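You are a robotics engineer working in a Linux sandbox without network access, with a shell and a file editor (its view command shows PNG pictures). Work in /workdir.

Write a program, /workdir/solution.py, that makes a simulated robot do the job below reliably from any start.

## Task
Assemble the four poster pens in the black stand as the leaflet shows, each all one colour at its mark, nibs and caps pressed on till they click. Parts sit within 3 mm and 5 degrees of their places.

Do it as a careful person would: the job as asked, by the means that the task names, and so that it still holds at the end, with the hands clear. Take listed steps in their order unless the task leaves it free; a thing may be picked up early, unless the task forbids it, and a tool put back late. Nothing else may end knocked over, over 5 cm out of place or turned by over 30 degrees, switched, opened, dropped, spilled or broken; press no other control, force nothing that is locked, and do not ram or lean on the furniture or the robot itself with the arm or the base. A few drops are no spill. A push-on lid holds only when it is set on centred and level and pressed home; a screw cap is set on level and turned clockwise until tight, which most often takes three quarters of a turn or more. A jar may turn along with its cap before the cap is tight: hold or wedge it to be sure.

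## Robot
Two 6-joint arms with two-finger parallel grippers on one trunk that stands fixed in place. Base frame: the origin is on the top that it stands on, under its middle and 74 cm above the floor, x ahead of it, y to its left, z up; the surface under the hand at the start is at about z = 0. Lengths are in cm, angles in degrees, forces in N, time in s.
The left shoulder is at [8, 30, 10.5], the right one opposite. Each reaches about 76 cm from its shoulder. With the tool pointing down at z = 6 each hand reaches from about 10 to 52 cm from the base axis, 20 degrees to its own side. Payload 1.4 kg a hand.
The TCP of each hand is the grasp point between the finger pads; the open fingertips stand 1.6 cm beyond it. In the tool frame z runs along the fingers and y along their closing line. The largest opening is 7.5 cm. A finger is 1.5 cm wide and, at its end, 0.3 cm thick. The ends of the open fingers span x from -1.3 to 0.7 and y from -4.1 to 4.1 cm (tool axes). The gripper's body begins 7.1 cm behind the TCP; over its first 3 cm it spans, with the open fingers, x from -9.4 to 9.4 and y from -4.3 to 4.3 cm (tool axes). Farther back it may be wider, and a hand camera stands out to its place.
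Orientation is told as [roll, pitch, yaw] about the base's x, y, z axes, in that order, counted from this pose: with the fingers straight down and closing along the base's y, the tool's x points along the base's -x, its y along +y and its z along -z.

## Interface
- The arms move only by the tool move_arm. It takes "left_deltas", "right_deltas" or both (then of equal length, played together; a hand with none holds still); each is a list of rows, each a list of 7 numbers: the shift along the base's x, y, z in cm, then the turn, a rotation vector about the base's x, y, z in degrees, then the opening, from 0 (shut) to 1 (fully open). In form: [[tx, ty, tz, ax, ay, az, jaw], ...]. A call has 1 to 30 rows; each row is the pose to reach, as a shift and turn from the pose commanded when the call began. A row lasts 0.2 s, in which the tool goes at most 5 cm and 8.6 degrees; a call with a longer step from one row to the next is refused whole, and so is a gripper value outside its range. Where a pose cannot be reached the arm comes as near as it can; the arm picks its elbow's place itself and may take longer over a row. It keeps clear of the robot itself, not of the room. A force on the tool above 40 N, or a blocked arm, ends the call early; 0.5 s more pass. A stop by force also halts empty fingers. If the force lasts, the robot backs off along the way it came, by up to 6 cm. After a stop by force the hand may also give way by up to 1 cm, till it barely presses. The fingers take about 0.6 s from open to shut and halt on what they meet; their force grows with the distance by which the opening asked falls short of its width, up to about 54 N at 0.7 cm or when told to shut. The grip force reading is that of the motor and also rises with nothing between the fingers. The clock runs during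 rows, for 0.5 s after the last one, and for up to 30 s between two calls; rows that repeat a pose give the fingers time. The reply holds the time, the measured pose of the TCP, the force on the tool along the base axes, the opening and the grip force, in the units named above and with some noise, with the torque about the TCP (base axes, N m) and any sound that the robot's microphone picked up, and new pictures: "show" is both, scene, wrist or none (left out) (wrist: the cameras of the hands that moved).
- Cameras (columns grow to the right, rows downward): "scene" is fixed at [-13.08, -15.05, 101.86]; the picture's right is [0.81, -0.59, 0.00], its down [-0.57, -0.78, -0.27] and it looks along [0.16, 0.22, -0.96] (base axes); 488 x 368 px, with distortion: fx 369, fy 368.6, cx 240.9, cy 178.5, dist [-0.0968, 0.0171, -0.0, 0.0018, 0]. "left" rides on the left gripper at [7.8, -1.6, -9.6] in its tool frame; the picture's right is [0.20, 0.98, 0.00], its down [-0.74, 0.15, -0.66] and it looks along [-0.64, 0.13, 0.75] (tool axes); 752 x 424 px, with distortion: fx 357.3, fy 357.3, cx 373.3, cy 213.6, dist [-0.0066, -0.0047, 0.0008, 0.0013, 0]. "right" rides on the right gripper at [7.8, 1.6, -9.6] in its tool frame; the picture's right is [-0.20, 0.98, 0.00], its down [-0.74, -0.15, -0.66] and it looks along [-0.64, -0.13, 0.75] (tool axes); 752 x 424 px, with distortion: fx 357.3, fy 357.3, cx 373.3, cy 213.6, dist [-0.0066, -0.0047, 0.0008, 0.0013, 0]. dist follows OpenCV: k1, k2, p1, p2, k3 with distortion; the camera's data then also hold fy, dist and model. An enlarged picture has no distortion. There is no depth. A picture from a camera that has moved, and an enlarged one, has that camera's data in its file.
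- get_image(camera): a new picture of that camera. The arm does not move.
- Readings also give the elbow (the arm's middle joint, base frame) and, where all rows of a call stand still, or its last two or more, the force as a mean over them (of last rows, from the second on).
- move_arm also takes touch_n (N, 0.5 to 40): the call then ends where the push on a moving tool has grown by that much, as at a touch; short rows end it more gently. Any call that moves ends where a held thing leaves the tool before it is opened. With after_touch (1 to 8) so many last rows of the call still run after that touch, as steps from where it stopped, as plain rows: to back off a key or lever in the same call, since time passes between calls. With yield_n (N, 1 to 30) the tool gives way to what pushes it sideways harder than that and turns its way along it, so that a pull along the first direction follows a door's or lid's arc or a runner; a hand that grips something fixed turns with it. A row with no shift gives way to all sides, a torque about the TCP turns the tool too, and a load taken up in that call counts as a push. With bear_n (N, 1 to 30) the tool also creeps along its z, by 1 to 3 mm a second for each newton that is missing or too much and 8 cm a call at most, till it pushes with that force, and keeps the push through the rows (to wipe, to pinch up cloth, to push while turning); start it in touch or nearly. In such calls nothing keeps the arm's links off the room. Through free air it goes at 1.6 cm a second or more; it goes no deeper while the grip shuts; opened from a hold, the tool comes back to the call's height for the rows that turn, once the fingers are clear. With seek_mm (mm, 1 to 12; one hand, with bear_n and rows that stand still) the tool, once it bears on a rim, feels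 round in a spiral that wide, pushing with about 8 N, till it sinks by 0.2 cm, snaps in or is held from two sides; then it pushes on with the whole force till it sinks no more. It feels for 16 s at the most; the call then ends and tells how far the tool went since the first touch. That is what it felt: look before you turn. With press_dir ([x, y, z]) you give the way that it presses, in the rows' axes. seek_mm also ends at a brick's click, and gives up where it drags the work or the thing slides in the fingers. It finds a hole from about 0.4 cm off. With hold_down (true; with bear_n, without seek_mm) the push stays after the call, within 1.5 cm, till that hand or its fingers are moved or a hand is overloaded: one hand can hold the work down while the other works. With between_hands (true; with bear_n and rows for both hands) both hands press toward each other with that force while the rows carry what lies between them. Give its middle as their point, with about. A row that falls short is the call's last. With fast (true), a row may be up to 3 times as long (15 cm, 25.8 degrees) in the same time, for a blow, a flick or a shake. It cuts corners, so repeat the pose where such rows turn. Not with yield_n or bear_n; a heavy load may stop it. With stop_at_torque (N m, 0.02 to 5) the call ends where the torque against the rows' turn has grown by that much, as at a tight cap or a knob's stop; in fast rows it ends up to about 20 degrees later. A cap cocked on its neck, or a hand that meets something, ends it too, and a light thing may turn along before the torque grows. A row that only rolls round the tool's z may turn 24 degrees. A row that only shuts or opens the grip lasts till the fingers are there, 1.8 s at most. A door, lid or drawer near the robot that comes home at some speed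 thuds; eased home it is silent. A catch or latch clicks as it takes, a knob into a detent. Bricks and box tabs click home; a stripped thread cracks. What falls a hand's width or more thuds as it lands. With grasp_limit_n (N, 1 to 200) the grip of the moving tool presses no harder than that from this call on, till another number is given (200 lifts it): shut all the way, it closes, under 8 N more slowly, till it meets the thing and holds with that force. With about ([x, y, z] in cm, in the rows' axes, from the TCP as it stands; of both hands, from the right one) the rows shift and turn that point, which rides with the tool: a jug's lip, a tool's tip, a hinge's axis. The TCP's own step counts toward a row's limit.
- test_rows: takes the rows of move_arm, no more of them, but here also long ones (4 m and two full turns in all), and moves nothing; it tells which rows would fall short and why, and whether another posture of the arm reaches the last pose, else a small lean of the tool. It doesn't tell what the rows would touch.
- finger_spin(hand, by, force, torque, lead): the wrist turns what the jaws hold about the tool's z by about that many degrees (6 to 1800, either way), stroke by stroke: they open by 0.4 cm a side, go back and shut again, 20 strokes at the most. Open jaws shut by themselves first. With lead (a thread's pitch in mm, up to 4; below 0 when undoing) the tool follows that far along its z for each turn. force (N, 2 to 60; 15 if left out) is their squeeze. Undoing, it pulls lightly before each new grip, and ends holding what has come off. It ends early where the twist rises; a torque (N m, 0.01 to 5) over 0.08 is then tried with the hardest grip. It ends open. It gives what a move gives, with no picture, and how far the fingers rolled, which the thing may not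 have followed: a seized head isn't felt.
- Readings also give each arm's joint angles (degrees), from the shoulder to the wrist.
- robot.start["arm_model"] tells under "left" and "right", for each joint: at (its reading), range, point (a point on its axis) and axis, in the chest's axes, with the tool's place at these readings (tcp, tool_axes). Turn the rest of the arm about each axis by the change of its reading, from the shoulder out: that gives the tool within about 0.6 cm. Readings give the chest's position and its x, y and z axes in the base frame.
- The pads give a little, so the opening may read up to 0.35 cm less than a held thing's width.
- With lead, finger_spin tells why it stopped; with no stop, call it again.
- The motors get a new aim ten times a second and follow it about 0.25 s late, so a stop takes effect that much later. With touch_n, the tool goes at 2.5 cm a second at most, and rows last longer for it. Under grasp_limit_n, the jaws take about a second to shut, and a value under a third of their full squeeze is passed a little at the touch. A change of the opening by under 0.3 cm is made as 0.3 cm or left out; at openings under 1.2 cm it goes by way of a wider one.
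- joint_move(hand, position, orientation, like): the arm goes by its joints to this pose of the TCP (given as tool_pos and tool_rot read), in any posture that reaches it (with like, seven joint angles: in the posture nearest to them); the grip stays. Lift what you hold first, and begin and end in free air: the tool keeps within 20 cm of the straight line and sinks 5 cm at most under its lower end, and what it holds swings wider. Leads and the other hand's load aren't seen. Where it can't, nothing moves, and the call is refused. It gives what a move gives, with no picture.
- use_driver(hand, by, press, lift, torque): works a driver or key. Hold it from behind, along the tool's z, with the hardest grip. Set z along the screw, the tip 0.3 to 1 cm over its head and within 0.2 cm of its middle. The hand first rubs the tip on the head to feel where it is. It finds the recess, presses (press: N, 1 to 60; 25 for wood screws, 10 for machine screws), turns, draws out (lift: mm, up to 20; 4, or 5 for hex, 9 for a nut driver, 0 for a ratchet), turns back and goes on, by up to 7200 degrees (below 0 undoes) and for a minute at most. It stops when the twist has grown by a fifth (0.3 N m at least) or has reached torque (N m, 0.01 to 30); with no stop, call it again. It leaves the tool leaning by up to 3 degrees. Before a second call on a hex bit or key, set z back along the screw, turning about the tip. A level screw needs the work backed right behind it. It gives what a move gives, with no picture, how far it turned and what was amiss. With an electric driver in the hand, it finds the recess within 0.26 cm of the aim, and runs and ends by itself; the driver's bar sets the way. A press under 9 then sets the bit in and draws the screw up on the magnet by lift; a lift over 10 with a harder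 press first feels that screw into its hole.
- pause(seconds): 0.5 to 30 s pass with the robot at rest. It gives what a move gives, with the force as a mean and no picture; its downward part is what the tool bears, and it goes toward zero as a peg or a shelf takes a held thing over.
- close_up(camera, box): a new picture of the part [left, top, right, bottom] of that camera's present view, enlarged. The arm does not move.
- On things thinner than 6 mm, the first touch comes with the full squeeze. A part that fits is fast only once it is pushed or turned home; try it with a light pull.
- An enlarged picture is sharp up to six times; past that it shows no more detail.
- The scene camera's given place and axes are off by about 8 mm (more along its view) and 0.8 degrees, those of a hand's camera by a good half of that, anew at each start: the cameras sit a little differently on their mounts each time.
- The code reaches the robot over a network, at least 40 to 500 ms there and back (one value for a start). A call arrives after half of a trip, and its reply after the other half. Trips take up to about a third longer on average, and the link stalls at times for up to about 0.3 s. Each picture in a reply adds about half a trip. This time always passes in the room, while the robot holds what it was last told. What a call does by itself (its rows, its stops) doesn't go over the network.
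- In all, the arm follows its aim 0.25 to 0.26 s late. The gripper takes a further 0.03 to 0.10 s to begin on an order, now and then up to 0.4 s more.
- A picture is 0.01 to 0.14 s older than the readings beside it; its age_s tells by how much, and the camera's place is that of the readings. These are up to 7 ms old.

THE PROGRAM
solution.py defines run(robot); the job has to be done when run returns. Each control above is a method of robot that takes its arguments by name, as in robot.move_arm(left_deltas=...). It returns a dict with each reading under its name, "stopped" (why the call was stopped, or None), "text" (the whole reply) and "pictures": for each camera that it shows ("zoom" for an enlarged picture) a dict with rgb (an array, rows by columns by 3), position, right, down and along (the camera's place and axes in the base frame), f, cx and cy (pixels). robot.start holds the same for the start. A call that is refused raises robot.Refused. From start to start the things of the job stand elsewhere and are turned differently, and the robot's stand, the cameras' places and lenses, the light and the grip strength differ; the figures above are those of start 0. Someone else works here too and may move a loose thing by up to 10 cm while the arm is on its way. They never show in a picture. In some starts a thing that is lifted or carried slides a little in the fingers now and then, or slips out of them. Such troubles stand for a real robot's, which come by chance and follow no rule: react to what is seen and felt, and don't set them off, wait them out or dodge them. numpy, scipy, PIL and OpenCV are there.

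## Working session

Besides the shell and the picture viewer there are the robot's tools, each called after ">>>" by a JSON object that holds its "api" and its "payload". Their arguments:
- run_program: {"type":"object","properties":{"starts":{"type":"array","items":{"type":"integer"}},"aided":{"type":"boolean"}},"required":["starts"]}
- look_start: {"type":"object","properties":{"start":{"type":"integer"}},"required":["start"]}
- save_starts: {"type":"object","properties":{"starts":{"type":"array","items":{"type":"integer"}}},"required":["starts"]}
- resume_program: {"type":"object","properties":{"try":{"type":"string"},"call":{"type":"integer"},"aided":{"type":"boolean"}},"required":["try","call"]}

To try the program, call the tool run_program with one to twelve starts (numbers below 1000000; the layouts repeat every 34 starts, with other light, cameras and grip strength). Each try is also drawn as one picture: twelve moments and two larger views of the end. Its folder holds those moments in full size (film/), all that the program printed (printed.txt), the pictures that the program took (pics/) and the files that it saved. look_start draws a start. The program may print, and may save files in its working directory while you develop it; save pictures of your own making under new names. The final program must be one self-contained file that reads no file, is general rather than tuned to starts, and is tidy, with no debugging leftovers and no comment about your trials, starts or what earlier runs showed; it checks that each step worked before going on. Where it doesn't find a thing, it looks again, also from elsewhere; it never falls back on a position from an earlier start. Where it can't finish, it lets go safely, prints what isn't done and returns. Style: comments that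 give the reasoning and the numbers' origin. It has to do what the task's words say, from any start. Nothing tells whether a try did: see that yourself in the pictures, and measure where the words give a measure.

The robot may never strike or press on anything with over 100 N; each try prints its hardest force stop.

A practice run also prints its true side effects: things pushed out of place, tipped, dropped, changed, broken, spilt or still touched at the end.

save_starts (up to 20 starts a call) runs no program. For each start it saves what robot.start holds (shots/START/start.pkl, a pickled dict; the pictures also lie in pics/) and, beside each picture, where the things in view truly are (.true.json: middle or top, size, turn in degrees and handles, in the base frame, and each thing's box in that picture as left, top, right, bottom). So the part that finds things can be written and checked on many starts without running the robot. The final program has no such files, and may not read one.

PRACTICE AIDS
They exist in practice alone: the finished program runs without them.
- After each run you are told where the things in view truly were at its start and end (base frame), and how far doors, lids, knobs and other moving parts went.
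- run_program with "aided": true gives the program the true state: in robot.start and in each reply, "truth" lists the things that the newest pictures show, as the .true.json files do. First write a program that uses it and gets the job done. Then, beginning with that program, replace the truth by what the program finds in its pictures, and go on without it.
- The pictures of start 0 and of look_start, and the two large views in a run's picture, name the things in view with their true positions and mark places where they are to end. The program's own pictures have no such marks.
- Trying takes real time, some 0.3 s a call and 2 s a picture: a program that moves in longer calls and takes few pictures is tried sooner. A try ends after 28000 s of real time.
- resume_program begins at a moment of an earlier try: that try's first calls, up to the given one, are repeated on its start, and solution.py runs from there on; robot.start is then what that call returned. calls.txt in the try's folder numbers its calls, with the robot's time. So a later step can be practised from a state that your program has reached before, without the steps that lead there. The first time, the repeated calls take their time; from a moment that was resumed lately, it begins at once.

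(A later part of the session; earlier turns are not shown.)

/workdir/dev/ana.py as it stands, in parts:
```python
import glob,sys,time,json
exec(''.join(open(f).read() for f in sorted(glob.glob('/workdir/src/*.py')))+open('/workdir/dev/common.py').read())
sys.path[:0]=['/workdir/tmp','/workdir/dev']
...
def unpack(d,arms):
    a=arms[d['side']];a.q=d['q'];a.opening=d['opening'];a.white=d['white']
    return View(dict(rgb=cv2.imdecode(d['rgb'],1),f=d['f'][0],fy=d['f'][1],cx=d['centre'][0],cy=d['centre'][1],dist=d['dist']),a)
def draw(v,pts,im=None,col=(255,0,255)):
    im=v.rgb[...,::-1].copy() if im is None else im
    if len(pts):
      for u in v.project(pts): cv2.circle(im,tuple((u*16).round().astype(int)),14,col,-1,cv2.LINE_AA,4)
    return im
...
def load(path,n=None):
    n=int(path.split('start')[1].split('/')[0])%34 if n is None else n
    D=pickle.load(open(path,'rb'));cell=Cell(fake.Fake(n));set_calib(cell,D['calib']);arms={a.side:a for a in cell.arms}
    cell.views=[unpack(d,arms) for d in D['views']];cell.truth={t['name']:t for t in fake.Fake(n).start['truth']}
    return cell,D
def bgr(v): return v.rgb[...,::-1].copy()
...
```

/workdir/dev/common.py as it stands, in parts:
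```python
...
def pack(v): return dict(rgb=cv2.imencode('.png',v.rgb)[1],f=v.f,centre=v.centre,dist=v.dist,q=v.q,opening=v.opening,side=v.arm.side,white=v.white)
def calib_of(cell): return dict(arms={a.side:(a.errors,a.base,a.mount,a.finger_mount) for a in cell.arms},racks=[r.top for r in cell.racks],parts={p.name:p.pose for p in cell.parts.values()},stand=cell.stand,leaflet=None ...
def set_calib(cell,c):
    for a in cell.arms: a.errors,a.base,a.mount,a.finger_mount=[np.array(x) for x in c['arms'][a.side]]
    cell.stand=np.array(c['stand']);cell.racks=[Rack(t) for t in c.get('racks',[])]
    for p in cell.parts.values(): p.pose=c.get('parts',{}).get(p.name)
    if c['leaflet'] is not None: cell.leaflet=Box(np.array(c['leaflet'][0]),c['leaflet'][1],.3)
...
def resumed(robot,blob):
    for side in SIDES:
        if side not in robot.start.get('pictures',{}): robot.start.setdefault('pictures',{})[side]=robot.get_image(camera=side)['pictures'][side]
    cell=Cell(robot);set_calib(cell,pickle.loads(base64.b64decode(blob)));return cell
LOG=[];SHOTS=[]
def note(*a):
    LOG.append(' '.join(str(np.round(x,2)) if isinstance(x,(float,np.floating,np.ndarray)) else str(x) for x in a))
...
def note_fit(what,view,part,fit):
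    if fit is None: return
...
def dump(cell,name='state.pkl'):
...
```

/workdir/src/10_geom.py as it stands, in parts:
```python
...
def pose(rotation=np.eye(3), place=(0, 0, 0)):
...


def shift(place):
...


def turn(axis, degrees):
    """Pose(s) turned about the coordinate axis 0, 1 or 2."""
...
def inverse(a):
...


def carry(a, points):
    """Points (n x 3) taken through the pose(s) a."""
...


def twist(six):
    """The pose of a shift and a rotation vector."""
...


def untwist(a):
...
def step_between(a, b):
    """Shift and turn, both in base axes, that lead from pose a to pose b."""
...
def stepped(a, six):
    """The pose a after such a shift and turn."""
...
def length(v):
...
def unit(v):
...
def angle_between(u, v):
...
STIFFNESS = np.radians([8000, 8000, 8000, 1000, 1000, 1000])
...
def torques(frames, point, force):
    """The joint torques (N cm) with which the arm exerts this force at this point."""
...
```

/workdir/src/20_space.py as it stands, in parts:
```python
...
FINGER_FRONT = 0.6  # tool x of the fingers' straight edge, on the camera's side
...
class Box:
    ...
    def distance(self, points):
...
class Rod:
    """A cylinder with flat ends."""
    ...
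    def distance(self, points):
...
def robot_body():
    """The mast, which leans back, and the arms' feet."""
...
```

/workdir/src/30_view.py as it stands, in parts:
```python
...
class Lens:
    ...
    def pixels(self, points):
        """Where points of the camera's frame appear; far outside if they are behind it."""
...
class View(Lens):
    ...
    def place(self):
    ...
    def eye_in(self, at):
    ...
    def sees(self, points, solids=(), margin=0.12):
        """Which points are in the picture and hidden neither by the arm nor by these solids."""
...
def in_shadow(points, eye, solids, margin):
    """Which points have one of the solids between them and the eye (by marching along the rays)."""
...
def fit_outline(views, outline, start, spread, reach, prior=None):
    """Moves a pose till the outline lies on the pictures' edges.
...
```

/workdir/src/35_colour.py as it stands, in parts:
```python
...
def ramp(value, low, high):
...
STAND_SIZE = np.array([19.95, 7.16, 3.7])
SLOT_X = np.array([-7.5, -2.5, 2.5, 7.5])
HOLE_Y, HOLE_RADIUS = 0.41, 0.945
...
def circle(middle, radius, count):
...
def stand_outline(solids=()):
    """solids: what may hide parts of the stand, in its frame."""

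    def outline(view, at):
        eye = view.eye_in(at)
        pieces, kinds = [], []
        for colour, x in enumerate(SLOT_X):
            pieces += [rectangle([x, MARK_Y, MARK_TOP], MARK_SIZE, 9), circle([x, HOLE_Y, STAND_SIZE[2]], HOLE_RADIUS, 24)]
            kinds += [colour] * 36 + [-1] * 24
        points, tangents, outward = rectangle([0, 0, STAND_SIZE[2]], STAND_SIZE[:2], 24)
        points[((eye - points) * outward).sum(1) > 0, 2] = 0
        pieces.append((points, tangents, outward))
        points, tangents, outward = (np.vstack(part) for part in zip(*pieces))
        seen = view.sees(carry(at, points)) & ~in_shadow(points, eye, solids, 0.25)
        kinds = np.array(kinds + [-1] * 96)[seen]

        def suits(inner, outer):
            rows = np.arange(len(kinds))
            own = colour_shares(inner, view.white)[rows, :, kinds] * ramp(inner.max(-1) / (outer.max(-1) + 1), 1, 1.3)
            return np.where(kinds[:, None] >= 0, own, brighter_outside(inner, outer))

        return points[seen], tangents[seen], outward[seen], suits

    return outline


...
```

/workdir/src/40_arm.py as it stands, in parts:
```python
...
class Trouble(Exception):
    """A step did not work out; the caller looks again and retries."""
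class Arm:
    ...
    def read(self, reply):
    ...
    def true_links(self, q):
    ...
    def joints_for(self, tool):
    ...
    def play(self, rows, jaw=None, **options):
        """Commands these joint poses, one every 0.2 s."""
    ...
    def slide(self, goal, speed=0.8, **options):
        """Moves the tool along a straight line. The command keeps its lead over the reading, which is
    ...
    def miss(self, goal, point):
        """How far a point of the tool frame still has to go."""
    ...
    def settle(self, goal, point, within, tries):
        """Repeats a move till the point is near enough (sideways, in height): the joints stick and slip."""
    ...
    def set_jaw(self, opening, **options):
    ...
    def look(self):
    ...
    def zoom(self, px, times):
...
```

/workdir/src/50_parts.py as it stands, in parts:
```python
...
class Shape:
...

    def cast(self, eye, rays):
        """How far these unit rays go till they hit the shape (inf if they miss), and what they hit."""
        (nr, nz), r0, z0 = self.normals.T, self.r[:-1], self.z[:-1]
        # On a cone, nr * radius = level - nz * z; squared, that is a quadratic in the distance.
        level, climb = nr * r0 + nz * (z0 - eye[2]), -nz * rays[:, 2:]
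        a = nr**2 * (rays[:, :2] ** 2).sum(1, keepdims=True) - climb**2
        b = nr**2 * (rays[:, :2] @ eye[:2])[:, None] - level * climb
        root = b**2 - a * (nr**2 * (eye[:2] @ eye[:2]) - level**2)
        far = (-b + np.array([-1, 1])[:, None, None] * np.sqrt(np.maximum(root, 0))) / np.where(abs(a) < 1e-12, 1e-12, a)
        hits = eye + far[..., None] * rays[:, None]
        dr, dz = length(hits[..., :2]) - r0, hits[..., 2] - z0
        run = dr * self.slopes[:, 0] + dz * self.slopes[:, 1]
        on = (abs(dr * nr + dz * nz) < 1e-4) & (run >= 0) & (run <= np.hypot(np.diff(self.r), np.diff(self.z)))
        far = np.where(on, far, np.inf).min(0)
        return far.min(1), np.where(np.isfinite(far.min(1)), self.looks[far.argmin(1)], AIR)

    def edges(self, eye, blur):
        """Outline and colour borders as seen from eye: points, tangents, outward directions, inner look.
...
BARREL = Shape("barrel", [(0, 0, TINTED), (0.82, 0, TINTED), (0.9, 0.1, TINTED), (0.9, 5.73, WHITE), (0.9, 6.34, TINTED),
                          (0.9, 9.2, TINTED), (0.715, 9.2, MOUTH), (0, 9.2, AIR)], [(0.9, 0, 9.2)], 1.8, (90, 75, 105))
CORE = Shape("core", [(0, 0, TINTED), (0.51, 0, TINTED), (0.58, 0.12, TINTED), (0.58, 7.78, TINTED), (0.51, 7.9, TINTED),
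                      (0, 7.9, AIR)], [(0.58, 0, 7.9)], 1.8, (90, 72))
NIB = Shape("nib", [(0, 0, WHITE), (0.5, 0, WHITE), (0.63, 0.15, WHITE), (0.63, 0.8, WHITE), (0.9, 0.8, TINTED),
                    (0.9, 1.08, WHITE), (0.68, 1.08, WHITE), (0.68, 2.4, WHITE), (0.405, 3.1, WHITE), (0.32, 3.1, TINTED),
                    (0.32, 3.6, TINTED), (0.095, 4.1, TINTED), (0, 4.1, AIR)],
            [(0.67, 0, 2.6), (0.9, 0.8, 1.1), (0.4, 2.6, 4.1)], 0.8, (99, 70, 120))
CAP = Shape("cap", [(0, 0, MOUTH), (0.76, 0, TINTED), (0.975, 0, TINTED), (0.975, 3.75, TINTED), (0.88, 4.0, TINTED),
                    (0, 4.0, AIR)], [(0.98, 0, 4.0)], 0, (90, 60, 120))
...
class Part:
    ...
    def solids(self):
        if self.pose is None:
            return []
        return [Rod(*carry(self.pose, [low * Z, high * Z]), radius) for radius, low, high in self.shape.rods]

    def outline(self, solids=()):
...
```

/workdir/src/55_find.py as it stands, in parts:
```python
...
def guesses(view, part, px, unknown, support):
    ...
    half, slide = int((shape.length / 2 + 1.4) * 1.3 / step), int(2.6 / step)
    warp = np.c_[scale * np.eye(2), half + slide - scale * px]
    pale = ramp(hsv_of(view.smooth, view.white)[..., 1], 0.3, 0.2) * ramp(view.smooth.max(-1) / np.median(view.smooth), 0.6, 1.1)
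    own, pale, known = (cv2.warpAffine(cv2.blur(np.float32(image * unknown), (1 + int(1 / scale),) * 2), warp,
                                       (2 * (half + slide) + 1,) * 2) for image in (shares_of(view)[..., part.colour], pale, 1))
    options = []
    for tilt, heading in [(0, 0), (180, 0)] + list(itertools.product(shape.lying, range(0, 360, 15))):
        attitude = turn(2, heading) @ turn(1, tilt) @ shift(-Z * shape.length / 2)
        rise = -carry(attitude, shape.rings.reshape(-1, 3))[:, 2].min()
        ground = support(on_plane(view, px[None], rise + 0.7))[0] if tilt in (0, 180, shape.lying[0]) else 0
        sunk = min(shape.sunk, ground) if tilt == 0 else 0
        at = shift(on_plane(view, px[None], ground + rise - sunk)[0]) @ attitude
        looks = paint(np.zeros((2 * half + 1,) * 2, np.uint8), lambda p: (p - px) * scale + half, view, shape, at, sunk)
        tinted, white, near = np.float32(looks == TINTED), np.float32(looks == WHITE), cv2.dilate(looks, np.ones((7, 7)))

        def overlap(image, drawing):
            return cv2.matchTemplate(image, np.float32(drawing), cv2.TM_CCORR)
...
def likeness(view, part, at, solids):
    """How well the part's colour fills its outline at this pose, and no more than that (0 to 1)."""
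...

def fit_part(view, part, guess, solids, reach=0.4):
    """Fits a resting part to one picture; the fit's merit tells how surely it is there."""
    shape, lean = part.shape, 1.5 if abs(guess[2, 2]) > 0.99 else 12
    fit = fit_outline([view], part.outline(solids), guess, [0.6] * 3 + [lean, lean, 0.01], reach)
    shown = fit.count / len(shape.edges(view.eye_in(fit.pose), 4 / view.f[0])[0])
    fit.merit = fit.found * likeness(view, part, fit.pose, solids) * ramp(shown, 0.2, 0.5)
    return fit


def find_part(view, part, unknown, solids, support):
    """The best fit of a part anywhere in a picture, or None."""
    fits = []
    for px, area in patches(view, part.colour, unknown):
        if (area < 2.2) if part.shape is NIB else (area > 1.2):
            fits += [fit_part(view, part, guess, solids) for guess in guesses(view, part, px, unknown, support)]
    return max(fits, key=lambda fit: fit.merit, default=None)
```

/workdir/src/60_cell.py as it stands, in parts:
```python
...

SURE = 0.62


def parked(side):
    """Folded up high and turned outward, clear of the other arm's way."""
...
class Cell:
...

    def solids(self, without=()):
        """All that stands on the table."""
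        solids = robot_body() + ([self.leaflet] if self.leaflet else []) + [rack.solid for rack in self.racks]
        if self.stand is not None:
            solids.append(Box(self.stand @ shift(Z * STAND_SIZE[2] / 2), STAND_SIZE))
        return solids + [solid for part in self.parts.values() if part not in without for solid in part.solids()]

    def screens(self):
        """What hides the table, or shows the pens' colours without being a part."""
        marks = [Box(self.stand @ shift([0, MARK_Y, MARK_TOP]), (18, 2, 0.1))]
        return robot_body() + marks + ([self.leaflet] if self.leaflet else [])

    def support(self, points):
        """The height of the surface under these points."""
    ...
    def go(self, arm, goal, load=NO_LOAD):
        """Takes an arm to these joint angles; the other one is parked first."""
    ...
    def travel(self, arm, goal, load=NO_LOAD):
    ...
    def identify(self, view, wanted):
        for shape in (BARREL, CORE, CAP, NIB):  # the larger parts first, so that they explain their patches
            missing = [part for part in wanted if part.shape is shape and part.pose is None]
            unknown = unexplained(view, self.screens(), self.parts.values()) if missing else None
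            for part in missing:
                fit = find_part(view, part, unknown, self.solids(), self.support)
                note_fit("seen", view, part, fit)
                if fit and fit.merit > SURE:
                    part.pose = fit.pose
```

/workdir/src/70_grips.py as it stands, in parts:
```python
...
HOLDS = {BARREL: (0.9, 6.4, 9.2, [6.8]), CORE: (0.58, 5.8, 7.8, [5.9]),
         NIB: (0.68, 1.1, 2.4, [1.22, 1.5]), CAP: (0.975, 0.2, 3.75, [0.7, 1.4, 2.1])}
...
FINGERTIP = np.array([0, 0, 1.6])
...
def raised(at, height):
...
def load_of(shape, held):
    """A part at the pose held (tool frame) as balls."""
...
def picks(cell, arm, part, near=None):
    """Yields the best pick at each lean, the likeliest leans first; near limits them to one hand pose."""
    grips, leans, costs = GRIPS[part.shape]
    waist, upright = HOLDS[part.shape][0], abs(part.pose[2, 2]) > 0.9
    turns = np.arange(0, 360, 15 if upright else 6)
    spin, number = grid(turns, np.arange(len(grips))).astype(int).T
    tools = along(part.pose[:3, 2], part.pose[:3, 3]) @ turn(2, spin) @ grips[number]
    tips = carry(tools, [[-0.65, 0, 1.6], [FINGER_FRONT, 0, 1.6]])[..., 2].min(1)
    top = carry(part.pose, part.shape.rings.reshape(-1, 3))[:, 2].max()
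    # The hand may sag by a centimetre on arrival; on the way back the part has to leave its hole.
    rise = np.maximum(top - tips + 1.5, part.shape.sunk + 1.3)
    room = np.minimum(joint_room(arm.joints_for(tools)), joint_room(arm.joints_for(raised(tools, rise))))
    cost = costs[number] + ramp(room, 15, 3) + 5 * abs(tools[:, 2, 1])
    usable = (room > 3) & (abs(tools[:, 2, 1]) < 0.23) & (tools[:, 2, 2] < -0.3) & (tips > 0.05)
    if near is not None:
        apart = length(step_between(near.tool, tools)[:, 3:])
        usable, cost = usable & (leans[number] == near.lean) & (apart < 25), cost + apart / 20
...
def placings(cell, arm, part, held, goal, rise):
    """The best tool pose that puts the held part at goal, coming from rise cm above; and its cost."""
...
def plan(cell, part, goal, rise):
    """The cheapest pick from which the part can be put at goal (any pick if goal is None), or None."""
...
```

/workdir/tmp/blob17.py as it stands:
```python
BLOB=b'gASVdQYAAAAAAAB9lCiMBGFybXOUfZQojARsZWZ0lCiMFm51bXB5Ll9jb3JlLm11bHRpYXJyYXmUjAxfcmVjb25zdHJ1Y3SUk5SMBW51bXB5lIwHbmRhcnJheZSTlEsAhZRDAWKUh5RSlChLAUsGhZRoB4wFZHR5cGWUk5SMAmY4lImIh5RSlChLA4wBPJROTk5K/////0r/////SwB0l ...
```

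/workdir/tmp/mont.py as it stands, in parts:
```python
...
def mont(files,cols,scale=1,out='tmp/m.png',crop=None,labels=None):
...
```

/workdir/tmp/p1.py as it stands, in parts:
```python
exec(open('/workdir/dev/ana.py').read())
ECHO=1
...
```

```bash
cd /workdir && python3 - <<'E'
s=open('src/35_colour.py').read()
s=s.replace('''    """solids: what may hide parts of the stand, in its frame."""''','''    """For fit_outline; solids are what may hide parts of the stand."""''')
s=s.replace("seen = view.sees(carry(at, points)) & ~in_shadow(points, eye, solids, 0.25)","seen = view.sees(carry(at, points), solids, 0.15)")
open('src/35_colour.py','w').write(s)
s=open('src/50_parts.py').read()
s=s.replace('''        if self.pose is None:
            return []
        return [Rod(*carry(self.pose, [low * Z, high * Z]), radius) for radius, low, high in self.shape.rods]
''','''        return [] if self.pose is None else self.shape.solids(self.pose)
''')
s=s.replace('''    def cast(self, eye, rays):''','''    def solids(self, at):
        return [Rod(*carry(at, [low * Z, high * Z]), radius) for radius, low, high in self.rods]

    def hull(self, at):
        return carry(at, self.rings.reshape(-1, 3))

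    def cast(self, eye, rays):''')
open('src/50_parts.py','w').write(s)
s=open('src/55_find.py').read()
s=s.replace("carry(attitude, shape.rings.reshape(-1, 3))","shape.hull(attitude)")
a=s.index("def fit_part(");b=s.index("def find_part(")
s=s[:a]+'''def fit_part(views, part, guess, solids, spread=None, reach=0.4, prior=None):
    """Fits a part to pictures; the fit's merit tells how surely it is there, by the last of them."""
    view, lean = views[-1], 1.5 if abs(guess[2, 2]) > 0.99 else 12
    fit = fit_outline(views, part.outline(solids), guess, [*(spread or [0.6] * 3 + [lean] * 2), 0.01], reach, prior)
    shown = len(part.outline(solids)(view, fit.pose)[0]) / (1 + len(part.shape.edges(view.eye_in(fit.pose), 4 / view.f[0])[0]))
    fit.merit = fit.found * likeness(view, part, fit.pose, solids) * ramp(shown, 0.2, 0.5)
    return fit


def rested(view, shape, at, support):
    """The pose slid along the line of sight till the part rests; its size tells its distance less well."""
    middle = carry(at, [shape.length / 2 * Z])
    levels = [0, support(middle)[0]] + ([max(support(middle)[0] - shape.sunk, 0)] if at[2, 2] > 0.98 else [])
    gap = min((shape.hull(at)[:, 2].min() - level for level in levels), key=abs)
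    sight = middle[0] - view.camera[:3, 3]
    return shift(-sight * gap / min(sight[2], -0.4 * length(sight))) @ at if abs(gap) < 0.7 else at


'''+s[b:]
s=s.replace("fits += [fit_part(view, part, guess, solids)","fits += [fit_part([view], part, guess, solids)")
open('src/55_find.py','w').write(s)
s=open('src/70_grips.py').read()
s=s.replace("carry(part.pose, part.shape.rings.reshape(-1, 3))","part.shape.hull(part.pose)")
open('src/70_grips.py','w').write(s)
s=open('src/60_cell.py').read()
s=s.replace("part.pose = fit.pose","part.pose = rested(view, shape, fit.pose, self.support)")
a=s.index("    def solids(self");b=s.index("    def screens")
s=s[:a]+'''    def solids(self, without=()):
        """All that stands on the table, but for the given parts and racks (or STAND)."""
        solids = robot_body() + ([self.leaflet] if self.leaflet else [])
        solids += [rack.solid for rack in self.racks if rack not in without]
        if self.stand is not None and STAND not in without:
            solids.append(Box(self.stand @ shift(Z * STAND_SIZE[2] / 2), STAND_SIZE))
        return solids + [solid for part in self.parts.values() if part not in without for solid in part.solids()]

'''+s[b:]
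s=s.replace("SURE = 0.62\n","SURE = 0.62\nSTAND = \"stand\"\n")
open('src/60_cell.py','w').write(s)
s=open('src/40_arm.py').read()
s+='''
    def frame(self, points, margin):
        """An enlarged picture of these points, with a margin in cm round them."""
        points = carry(inverse(self.tool @ self.mount), points)
        px, spare = self.lens.pixels(points), margin * self.lens.f / points[:, 2:]
        low, high = np.maximum((px - spare).min(0), 0), np.minimum((px + spare).max(0), self.lens.size)
        return self.zoom((low + high) / 2, np.clip((self.lens.size / np.maximum(high - low, 1)).min(), 1.2, 5))
'''
open('src/40_arm.py','w').write(s)
E
cat > src/80_job.py <<'E'

# ------------------------------------------------------------------------------------------------
# The assembly
# ------------------------------------------------------------------------------------------------

HOLE_FLOOR = 0.8
# For each shape: the height of its seat (over the table, or over the barrel's foot), how far above
# that it meets what it goes into, and how deep the fingers take it.
SEATS = {BARREL: (HOLE_FLOOR, STAND_SIZE[2] - HOLE_FLOOR, 3.4), CORE: (0.4, 8.8, 5.0), NIB: (8.4, 0.8, 0.8), CAP: (9.48, 3.0, 3.0)}
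HOVER = 1.8
GRIP_FORCE = 30


def between_pads(held):
    """The nearest pose (tool frame) that flat pads allow: the axis in their middle plane."""
    return shift(held[:3, 3] * [1, 0, 1]) @ turn(1, np.degrees(np.arctan2(held[0, 2], held[2, 2])))


def upright_at(tool, held, place):
    """The tool pose nearest to this one in which the held part stands upright at place."""
    now = tool @ held
    axis = np.cross(now[:3, 2], Z)
    straight = twist(np.r_[0, 0, 0, unit(axis) * angle_between(now[:3, 2], Z)]) @ now
    return pose(straight[:3, :3], place) @ inverse(held)


class Job(Cell):
    def seat(self, part):
        """Where the part's foot is to end. A barrel may lean a little, so its mouth is what counts."""
        height = SEATS[part.shape][0]
        if part.shape is BARREL:
            return carry(self.stand, [[SLOT_X[part.colour], HOLE_Y, height]])[0]
        meeting = height + SEATS[part.shape][1]
        return carry(self.parts[BARREL, part.colour].pose, [meeting * Z])[0] - (meeting - height) * Z

    def anchor(self, views, mark, hiding=(), spread=1.0):
        """Corrects the arm's calibration where it is now, by the stand or a rack in its pictures."""
        solids = self.solids([mark]) + list(hiding)
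        known, outline = (self.stand, stand_outline(solids)) if mark is STAND else (mark.top, mark.outline(solids))
        fit = fit_outline(views, outline, known, spread * np.array([0.5, 0.5, 0.4, 0.8, 0.8, 1]), 0.7 * spread)
        note("anchor", "stand" if mark is STAND else "rack", "f%.2f n%d" % (fit.found, fit.count), untwist(inverse(known) @ fit.pose), np.sqrt(np.diag(fit.covariance))[:3])
        if fit.found < 0.55 or fit.count < 30:
            return False
        arm = views[0].arm
        arm.local = known @ inverse(fit.pose) @ arm.local
        for view in views:
            view.place()
        return True

    def inspect(self, arm, part):
        """Measures a resting part, and its near neighbours, from the waiting hand."""
        marks = sorted([STAND] + self.racks, key=lambda mark: length((self.stand if mark is STAND else mark.top)[:2, 3] - part.pose[:2, 3]))
        wide = arm.look()
        any(self.anchor([wide], mark) for mark in marks[:2])
        hull = part.shape.hull(part.pose)
        near = [other for other in self.parts.values() if other is not part and not other.fitted
                and any(solid.distance(hull).min() < 2 for solid in other.solids())]
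        view = arm.frame(np.vstack([other.shape.hull(other.pose) for other in [part] + near]), 1.0)
        for other in near + [part]:
            fit = fit_part([view], other, other.pose, self.solids([other]), reach=0.6)
            note_fit("inspect", view, other, fit)
            if fit.merit > SURE - 0.1:
                other.pose = rested(view, other.shape, fit.pose, self.support)
                note("   rested", other.pose[:3, 3])
            elif other is part:
                part.pose = None
                raise Trouble("the %s is not where it was" % part.name)

    def grasp(self, part, pick):
        """Shuts the fingers on a part; gives its pose in the tool frame."""
        arm = pick.arm
        self.go(arm, arm.joints_for(raised(pick.tool, pick.rise)))
        arm.set_jaw(pick.opening)
        self.inspect(arm, part)
        pick = next(picks(self, arm, part, pick), None)
        if pick is None:
            raise Trouble("there is no room for the fingers at the %s" % part.name)
        if abs(pick.opening - arm.jaw) > 0.05:
            arm.set_jaw(pick.opening + 0.6)
            arm.set_jaw(pick.opening)
        for height in np.arange(pick.rise - 1.1, 0.5, -1.0):
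            arm.settle(raised(pick.tool, height), FINGERTIP, (0.2, 0.3), 4)
        arm.settle(pick.tool, FINGERTIP, (0.15, 0.1), 5)
        arm.set_jaw(0, grasp_limit_n=GRIP_FORCE)
        note("grip", arm.opening, arm.reply[arm.side + "_gripper_force"], arm.miss(pick.tool, FINGERTIP))
        return between_pads(inverse(arm.tool) @ part.pose), pick

    def aim(self, arm, part, held, first):
        """Measures the held part and its place in one picture; gives the part's pose in the tool frame."""
        barrel = self.parts[BARREL, part.colour]
        mouth = self.seat(part) + SEATS[part.shape][1] * Z
        views = [arm.look()] if first else []
        hiding = part.shape.solids(arm.tool @ held)
        if first and not self.anchor(views, STAND, hiding):
            raise Trouble("the stand is not where it was")
        below = [] if part is barrel else [mouth - 3.5 * Z]
        views.append(arm.frame(np.vstack([part.shape.hull(arm.tool @ held), circle(mouth, 1, 8)[0], *below]), 0.9))
        view, hiding = views[-1], part.shape.solids(arm.tool @ held)
        if part is barrel:
            self.anchor(views, STAND, hiding, 0.3)
        else:
            home = shift(self.seat(barrel))
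            fit = fit_part(views, barrel, barrel.pose, self.solids([barrel]) + hiding, [0.08, 0.08, 0.05, 2, 2], 0.4, home)
            note_fit("target", view, barrel, fit)
            barrel.pose = fit.pose
        guess = view.tool @ held
        fit = fit_part([view], part, guess, self.solids(), [0.5, 0.25, 0.4, 2, 5] if first else [0.15, 0.1, 0.1, 0.7, 1], 0.5 if first else 0.2)
        note_fit("held", view, part, fit)
        note("   moved in hand", untwist(inverse(guess) @ fit.pose), np.sqrt(np.diag(fit.covariance))[:5], "off", fit.pose[:3, 3] - self.seat(part))
        if fit.merit < 0.4:
            raise Trouble("the %s is not in the hand as it was" % part.name)
        return inverse(view.tool) @ fit.pose

    def insert(self, arm, part, held):
        _, entry, depth = SEATS[part.shape]

        def at(height):
            return upright_at(arm.tool, held, self.seat(part) + (entry + height) * Z)

        held = self.aim(arm, part, held, True)
        arm.settle(at(0.7), held[:3, 3], (0.3, 0.3), 3)
        for _ in range(6):
            arm.settle(at(0.3), held[:3, 3], (0.15, 0.12), 4)
            held = self.aim(arm, part, held, False)
            arm.settle(at(0.15), held[:3, 3], (0.07, 0.15), 6)
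            note("descend")
            if arm.settle(at(-0.45), held[:3, 3], (9, 0.15), 3):
                break
        else:
            raise Trouble("the %s does not go in" % part.name)
        for height in np.linspace(-0.45, -depth, int(depth / 0.8) + 1)[1:]:
            if not arm.settle(at(height), held[:3, 3], (9, 0.25), 3):
                break
        note("in", (arm.tool @ held)[:3, 3] - self.seat(part), arm.reply[arm.side + "_ft_force"])
        return held

    def press(self, arm, part, held):
        rest, foot = arm.command, (arm.tool @ held)[:3, 3]
        lead = torques(arm.true_links(arm.q), foot, -Z) / STIFFNESS
        for force in (5, 10, 14, 18, 22, 26, 30):
            going = arm.play(np.linspace(arm.command, rest + force * lead, 4)[1:])
            note("press", force, (arm.tool @ held)[:3, 3] - self.seat(part), arm.reply[arm.side + "_ft_force"])
            if not going or "click" in arm.reply["text"]:
                break
        arm.play(np.linspace(arm.command, rest, 5)[1:])

    def release(self, arm, part, held):
        part.pose = arm.tool @ held
        arm.play([arm.q + 0.3 * (arm.command - arm.q)], jaw=2 * HOLDS[part.shape][0] + 1)
        tips = carry(arm.tool, [[-0.65, 0, 1.6], [FINGER_FRONT, 0, 1.6]])[:, 2].min()
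        away = raised(arm.tool, part.shape.hull(part.pose)[:, 2].max() - tips + 1.2)
        arm.slide(stepped(arm.tool, step_between(arm.tool, away) / 3))
        arm.settle(away, FINGERTIP, (0.5, 0.5), 2)

    def check(self, arm, part):
        barrel = self.parts[BARREL, part.colour]
        part.pose = shift(self.seat(part))
        views = [arm.look()]
        self.anchor(views, STAND)
        views.append(arm.frame(np.vstack([part.shape.hull(part.pose), barrel.shape.hull(barrel.pose)[-64:]]), 1.0))
        for other in {barrel, barrel if part.shape is CORE else part}:
            fit = fit_part(views, other, other.pose, self.solids([other]), [0.15, 0.15, 0.5, 2, 2])
            note_fit("check", views[-1], other, fit)
            note("   off", fit.pose[:3, 3] - self.seat(other))
            other.pose = fit.pose

    def assemble(self, part):
        _, entry, depth = SEATS[part.shape]
        goal, rise = shift(self.seat(part) + max(entry - depth, 0) * Z), min(depth, entry) + HOVER
        pick = plan(self, part, goal, rise)
        if pick is None:
            raise Trouble("no grip for the %s" % part.name)
        arm = pick.arm
        held, pick = self.grasp(part, pick)
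        part.pose, start = None, arm.tool
        for height in np.linspace(0, pick.rise, 4)[1:]:
            arm.slide(raised(start, height))
            note("   lift", arm.miss(raised(start, height), FINGERTIP))
        tool, _ = placings(self, arm, part, held, goal, rise)
        self.go(arm, arm.joints_for(raised(tool, rise)), load_of(part.shape, held))
        held = self.insert(arm, part, held)
        if part.shape in (NIB, CAP):
            self.press(arm, part, held)
        self.release(arm, part, held)
        part.fitted = True
        self.check(arm, part)
E
python3 - <<'E'
s=open('/workdir/dev/common.py').read()
s=s.replace("cell=Cell(robot);set_calib","cell=Job(robot);cell.surveyed=True;set_calib")
s=s.replace("parts={p.name:p.pose for p in cell.parts.values()},","parts={p.name:p.pose for p in cell.parts.values()},fitted=[p.name for p in cell.parts.values() if p.fitted],")
s=s.replace("p.pose=c.get('parts',{}).get(p.name)","p.pose=c.get('parts',{}).get(p.name);p.fitted=p.name in c.get('fitted',[])")
open('/workdir/dev/common.py','w').write(s)
s=open('/workdir/dev/ana.py').read()
s=s.replace("cell=Cell(fake","cell=Job(fake")
s+='''
def shots(path,sel=None,cols=4,scale=.64):
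    cell,D=load(path);arms={a.side:a for a in cell.arms};parts={p.name:p for p in cell.parts.values()};out=[]
    for k,(d,local,fits) in enumerate(D['shots']):
        if sel is not None and k not in sel: continue
        arms[d['side']].local=local;v=unpack(d,arms);im=bgr(v)
        for what,name,rel in fits:
            at=v.camera@rel;draw(v,carry(at,parts[name].outline()(v,at)[0]),im,(255,0,255) if what!='target' else (255,255,0))
        cv2.putText(im,'%d %s'%(k,fits[-1][0]),(8,28),0,.9,(0,0,255),2);out.append(cv2.resize(im,(752,424)))
    mont(out,cols,scale,out='/workdir/tmp/a.png')
'''
open('/workdir/dev/ana.py','w').write(s)
E
cat > dev/shots.py <<'E'
exec(open('/workdir/dev/ana.py').read())
r=sys.argv[1];p=glob.glob('/workdir/runs/%03d_*/state.pkl'%int(r))[0] if r.isdigit() else r
sel=None
if len(sys.argv)>2:
    sel=[]
    for t in sys.argv[2].split(','):
        a=t.split('-');sel+=range(int(a[0]),int(a[-1])+1)
n=len(sel) if sel else 99
shots(p,sel,*((4,.62) if n>6 else (3,.8) if n>4 else (2,1)))
E
python3 dev/blob.py tmp/c17.pkl > tmp/blob17.py
cat > dev/e7.py <<'E'
def run(robot):
    import traceback
    cell=resumed(robot,BLOB)
    try:
        for key in [(BARREL,2),(CORE,2),(NIB,2),(CAP,2)]:
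            cell.assemble(cell.parts[key])
        for a in cell.arms: cell.travel(a,parked(a.side))
    except Exception: note(traceback.format_exc())
    dump(cell)
E
dev/mk.sh tmp/blob17.py dev/e7.py
```

```text
(no output)
```

>>> {"api": "resume_program", "payload": {"try": "015_start17", "call": 102}}

```text
start 17: the program ran to its end; ended at 324 s after 62 calls; force stops 0; side effects: pen core green is still touched; picture: runs/016_start17/film.png
truly, at the start (base frame, cm): iron pen stand middle [15.5, 12.7, 1.9], turned -150.0 degrees; red pen barrel middle [21.6, 33.0, 5.2], turned -90.0 degrees; red ink core middle [16.4, 38.0, 4.6], turned -90.0 degrees; yellow pen barrel middle [21.6, 43.0, 5.2], turned -90.0 degrees; yellow ink core middle [16.4, 28.0, 4.6], turned -90.0 degrees; green pen barrel middle [21.6, 28.0, 5.2], turned -90.0 degrees; blue pen barrel middle [21.6, 38.0, 5.2], turned -90.0 degrees; blue ink core middle [16.4, 33.0, 4.6], turned -90.0 degrees; red pen nib middle [12.3, -19.6, 0.7], turned -138.0 degrees; red pen cap middle [21.6, -4.0, 3.4], turned -90.0 degrees; yellow pen nib middle [16.4, -9.0, 2.7], turned -90.0 degrees; yellow pen cap middle [21.6, -14.0, 3.4], turned -90.0 degrees; green pen nib middle [16.4, -4.0, 2.7], turned -90.0 degrees; green pen cap middle [21.6, -19.0, 3.4], turned -90.0 degrees; blue pen nib middle [16.4, -14.0, 2.7], turned -90.0 degrees; blue pen cap middle [21.6, -9.0, 3.4], turned -90.0 degrees
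truly, at the end (base frame, cm): iron pen stand middle [15.5, 12.7, 1.9], turned -150.0 degrees; red ink core middle [16.4, 38.0, 4.6], turned -90.0 degrees; yellow pen barrel middle [21.6, 43.0, 5.2], turned -90.0 degrees; yellow ink core middle [16.4, 28.0, 4.6], turned -90.0 degrees; green pen barrel middle [13.6, 11.0, 5.6], turned -161.0 degrees; green ink core middle [13.5, 11.7, 16.2], turned -152.0 degrees; blue pen barrel middle [21.6, 38.0, 5.2], turned -90.0 degrees; blue ink core middle [16.4, 33.0, 4.6], turned -90.0 degrees; red pen nib middle [12.3, -19.6, 0.7], turned -138.0 degrees; red pen cap middle [21.6, -4.0, 3.4], turned -90.0 degrees; yellow pen nib middle [16.4, -9.0, 2.7], turned -90.0 degrees; yellow pen cap middle [21.6, -14.0, 3.4], turned -90.0 degrees; green pen nib middle [16.4, -4.0, 2.7], turned -90.0 degrees; green pen cap middle [21.6, -19.0, 3.4], turned -90.0 degrees; blue pen nib middle [16.4, -14.0, 2.7], turned -90.0 degrees; blue pen cap middle [21.6, -9.0, 3.4], turned -90.0 degrees
```

```bash
cd /workdir && cat runs/016_start17/log.txt | cut -c1-200; python3 dev/shots.py 16
```

```text
plan green barrel ('left', np.float64(19.0), 3.1, np.float64(0.27), np.float64(0.59))
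  TEXT left joints allow a turn about the tool's z of: [160.0, -110.0]
  TEXT left joints allow a turn about the tool's z of: [160.0, -110.0]
anchor rack f0.96 n25 [-0.02 -0.49  0.13  0.04  0.23  0.12] [0.05 0.1  0.12]
anchor stand f0.00 n0 [ 0. -0.  0.  0.  0. -0.] [0.5 0.5 0.4]
inspect #0 green barrel m0.77 f0.82 n209 [22.39 28.52  0.67] tilt 0.7
   rested [22.43 28.54  0.61]
  TEXT left joints allow a turn about the tool's z of: [160.0, -110.0]
   miss [ 0.08 -0.15 -0.05]
  TEXT left joints allow a turn about the tool's z of: [150.0, -110.0]
   miss [-0.01  0.11 -0.01]
  TEXT left joints allow a turn about the tool's z of: [20.0, -110.0]
   miss [ 0.02  0.05 -0.  ]
  TEXT left joints allow a turn about the tool's z of: [10.0, -110.0]
   miss [0.05 0.   0.02]
  TEXT left joints allow a turn about the tool's z of: [10.0, -110.0]
grip 1.69 26.1 [0.02 0.1  0.09]
  TEXT left joints allow a turn about the tool's z of: [150.0, -110.0]
   lift [-0.   -0.01  0.08]
  TEXT left joints allow a turn about the tool's z of: [160.0, -110.0]
   lift [-0.04  0.03  0.16]
  TEXT left joints allow a turn about the tool's z of: [160.0, -110.0]
   lift [-0.04  0.01 -0.01]
  TEXT left joints allow a turn about the tool's z of: [130.0, -120.0]
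anchor stand f1.00 n177 [ 0.17  0.03 -0.03  0.05 -0.2   0.04] [0.01 0.03 0.02]
anchor stand f1.00 n329 [-0.01  0.01 -0.    0.06  0.01  0.01] [0.01 0.01 0.01]
held #1 green barrel m0.86 f0.89 n196 [14.66 11.91  5.44] tilt 0.6
   moved in hand [-0.13  0.08  0.04 -0.07  0.91 -0.  ] [0.02 0.01 0.03 0.1  0.21] off [0.31 0.48 4.64]
  TEXT left joints allow a turn about the tool's z of: [130.0, -120.0]
   miss [ 0.12  0.2  -0.23]
  TEXT left joints allow a turn about the tool's z of: [130.0, -120.0]
   miss [-0.01 -0.03  0.03]
anchor stand f0.98 n164 [-0.08  0.02  0.02  0.    0.01  0.01] [0.01 0.02 0.01]
held #2 green barrel m0.86 f0.89 n198 [14.27 11.44  3.96] tilt 0.2
   moved in hand [-0.01  0.    0.01  0.04 -0.02  0.  ] [0.02 0.01 0.03 0.1  0.19] off [-0.08  0.02  3.16]
  TEXT left joints allow a turn about the tool's z of: [130.0, -120.0]
   miss [ 0.09 -0.04  0.  ]
  TEXT left joints allow a turn about the tool's z of: [130.0, -120.0]
   miss [-0.03 -0.1   0.07]
  TEXT left joints allow a turn about the tool's z of: [130.0, -120.0]
   miss [-0.06  0.   -0.02]
descend
  TEXT left joints allow a turn about the tool's z of: [130.0, -120.0]
   miss [-0.12  0.2  -0.38]
  TEXT left joints allow a turn about the tool's z of: [130.0, -120.0]
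   miss [-0.07  0.22 -0.35]
  TEXT left joints allow a turn about the tool's z of: [130.0, -120.0]
   miss [-0.11  0.21 -0.34]
  TEXT left joints allow a turn about the tool's z of: [130.0, -120.0]
   miss [-0.16  0.15  0.38]
  TEXT left joints allow a turn about the tool's z of: [130.0, -120.0]
   miss [ 0.09 -0.15  0.36]
  TEXT left joints allow a turn about the tool's z of: [130.0, -120.0]
   miss [ 0.17 -0.37  0.33]
  TEXT left joints allow a turn about the tool's z of: [130.0, -120.0]
   miss [ 0.29 -0.32  0.05]
anchor stand f0.98 n159 [ 0.01 -0.   -0.01  0.03  0.04 -0.01] [0.01 0.02 0.01]
held #3 green barrel m0.84 f0.86 n197 [14.09 11.73  3.97] tilt 0.7
   moved in hand [ 0.02  0.01  0.01  0.08 -0.23  0.  ] [0.02 0.01 0.03 0.1  0.19] off [-0.26  0.31  3.17]
  TEXT left joints allow a turn about the tool's z of: [130.0, -120.0]
   miss [ 0.01  0.11 -0.24]
  TEXT left joints allow a turn about the tool's z of: [130.0, -120.0]
   miss [-0.02  0.08 -0.03]
  TEXT left joints allow a turn about the tool's z of: [130.0, -120.0]
   miss [-0.02  0.08 -0.03]
  TEXT left joints allow a turn about the tool's z of: [130.0, -120.0]
   miss [-0.07 -0.04  0.12]
  TEXT left joints allow a turn about the tool's z of: [130.0, -120.0]
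   miss [-0.05 -0.    0.13]
descend
  TEXT left joints allow a turn about the tool's z of: [130.0, -120.0]
   miss [-0.04  0.03 -0.14]
  TEXT left joints allow a turn about the tool's z of: [130.0, -120.0]
   miss [-0.01 -0.03 -0.05]
  TEXT left joints allow a turn about the tool's z of: [130.0, -120.0]
   miss [ 0.01 -0.01 -0.14]
  TEXT left joints allow a turn about the tool's z of: [130.0, -120.0]
   miss [ 0.   -0.01 -0.02]
  TEXT left joints allow a turn about the tool's z of: [130.0, -120.0]
   miss [-0.01  0.07 -0.76]
  TEXT left joints allow a turn about the tool's z of: [130.0, -120.0]
   miss [-0.09  0.33 -0.72]
  TEXT left joints allow a turn about the tool's z of: [130.0, -120.0]
   miss [-0.17  0.23 -0.51]
in [ 0.17 -0.23  0.01] [-0.9, 3.4, 17.6]
  TEXT left joints allow a turn about the tool's z of: [130.0, -120.0]
  TEXT left joints allow a turn about the tool's z of: [130.0, -120.0]
  TEXT left joints allow a turn about the tool's z of: [130.0, -120.0]
   miss [-0.05  0.03  0.05]
anchor stand f1.00 n188 [-0.07 -0.01 -0.01 -0.11  0.02  0.18] [0.01 0.02 0.02]
check #4 green barrel m0.94 f0.95 n373 [14.4  11.3   1.09] tilt 0.3
   off [ 0.05 -0.12  0.29]
plan green core ('left', np.float64(31.0), 2.46, np.float64(0.9), np.float64(1.1))
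  TEXT left joints allow a turn about the tool's z of: [50.0, -190.0]
  TEXT left joints allow a turn about the tool's z of: [50.0, -210.0]
anchor rack f1.00 n40 [-0.37 -0.31  0.07  0.1   0.64  0.02] [0.04 0.12 0.09]
inspect #5 green core m0.99 f1.00 n72 [17.36 43.42  0.7 ] tilt 0.3
   rested [17.46 43.43  0.6 ]
  TEXT left joints allow a turn about the tool's z of: [60.0, -40.0]
   miss [ 0.15  0.03 -0.03]
  TEXT left joints allow a turn about the tool's z of: [60.0, -30.0]
   miss [-0.09  0.03 -0.13]
  TEXT left joints allow a turn about the tool's z of: [60.0, -20.0]
   miss [-0.01 -0.01 -0.03]
  TEXT left joints allow a turn about the tool's z of: [60.0, -20.0]
grip 1.07 28.7 [ 0.07 -0.02  0.1 ]
  TEXT left joints allow a turn about the tool's z of: [60.0, -20.0]
   lift [0.03 0.03 0.28]
  TEXT left joints allow a turn about the tool's z of: [60.0, -40.0]
   lift [0.1  0.14 0.04]
  TEXT left joints allow a turn about the tool's z of: [60.0, -210.0]
   lift [ 0.02  0.01 -0.13]
  TEXT left joints allow a turn about the tool's z of: [130.0, -130.0]
  TEXT left joints allow a turn about the tool's z of: [140.0, -130.0]
anchor stand f1.00 n3 [ 0.02 -0.05 -0.04  0.   -0.02  0.03] [0.24 0.27 0.31]
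Traceback (most recent call last):
  File "solution.py", line 1819, in run
    cell.assemble(cell.parts[key])
    ~~~~~~~~~~~~~^^^^^^^^^^^^^^^^^
  File "solution.py", line 1776, in assemble
    held = self.insert(arm, part, held)
  File "solution.py", line 1715, in insert
    held = self.aim(arm, part, held, True)
  File "solution.py", line 1690, in aim
    raise Trouble("the stand is not where it was")
<run_path>.Trouble: the stand is not where it was
```

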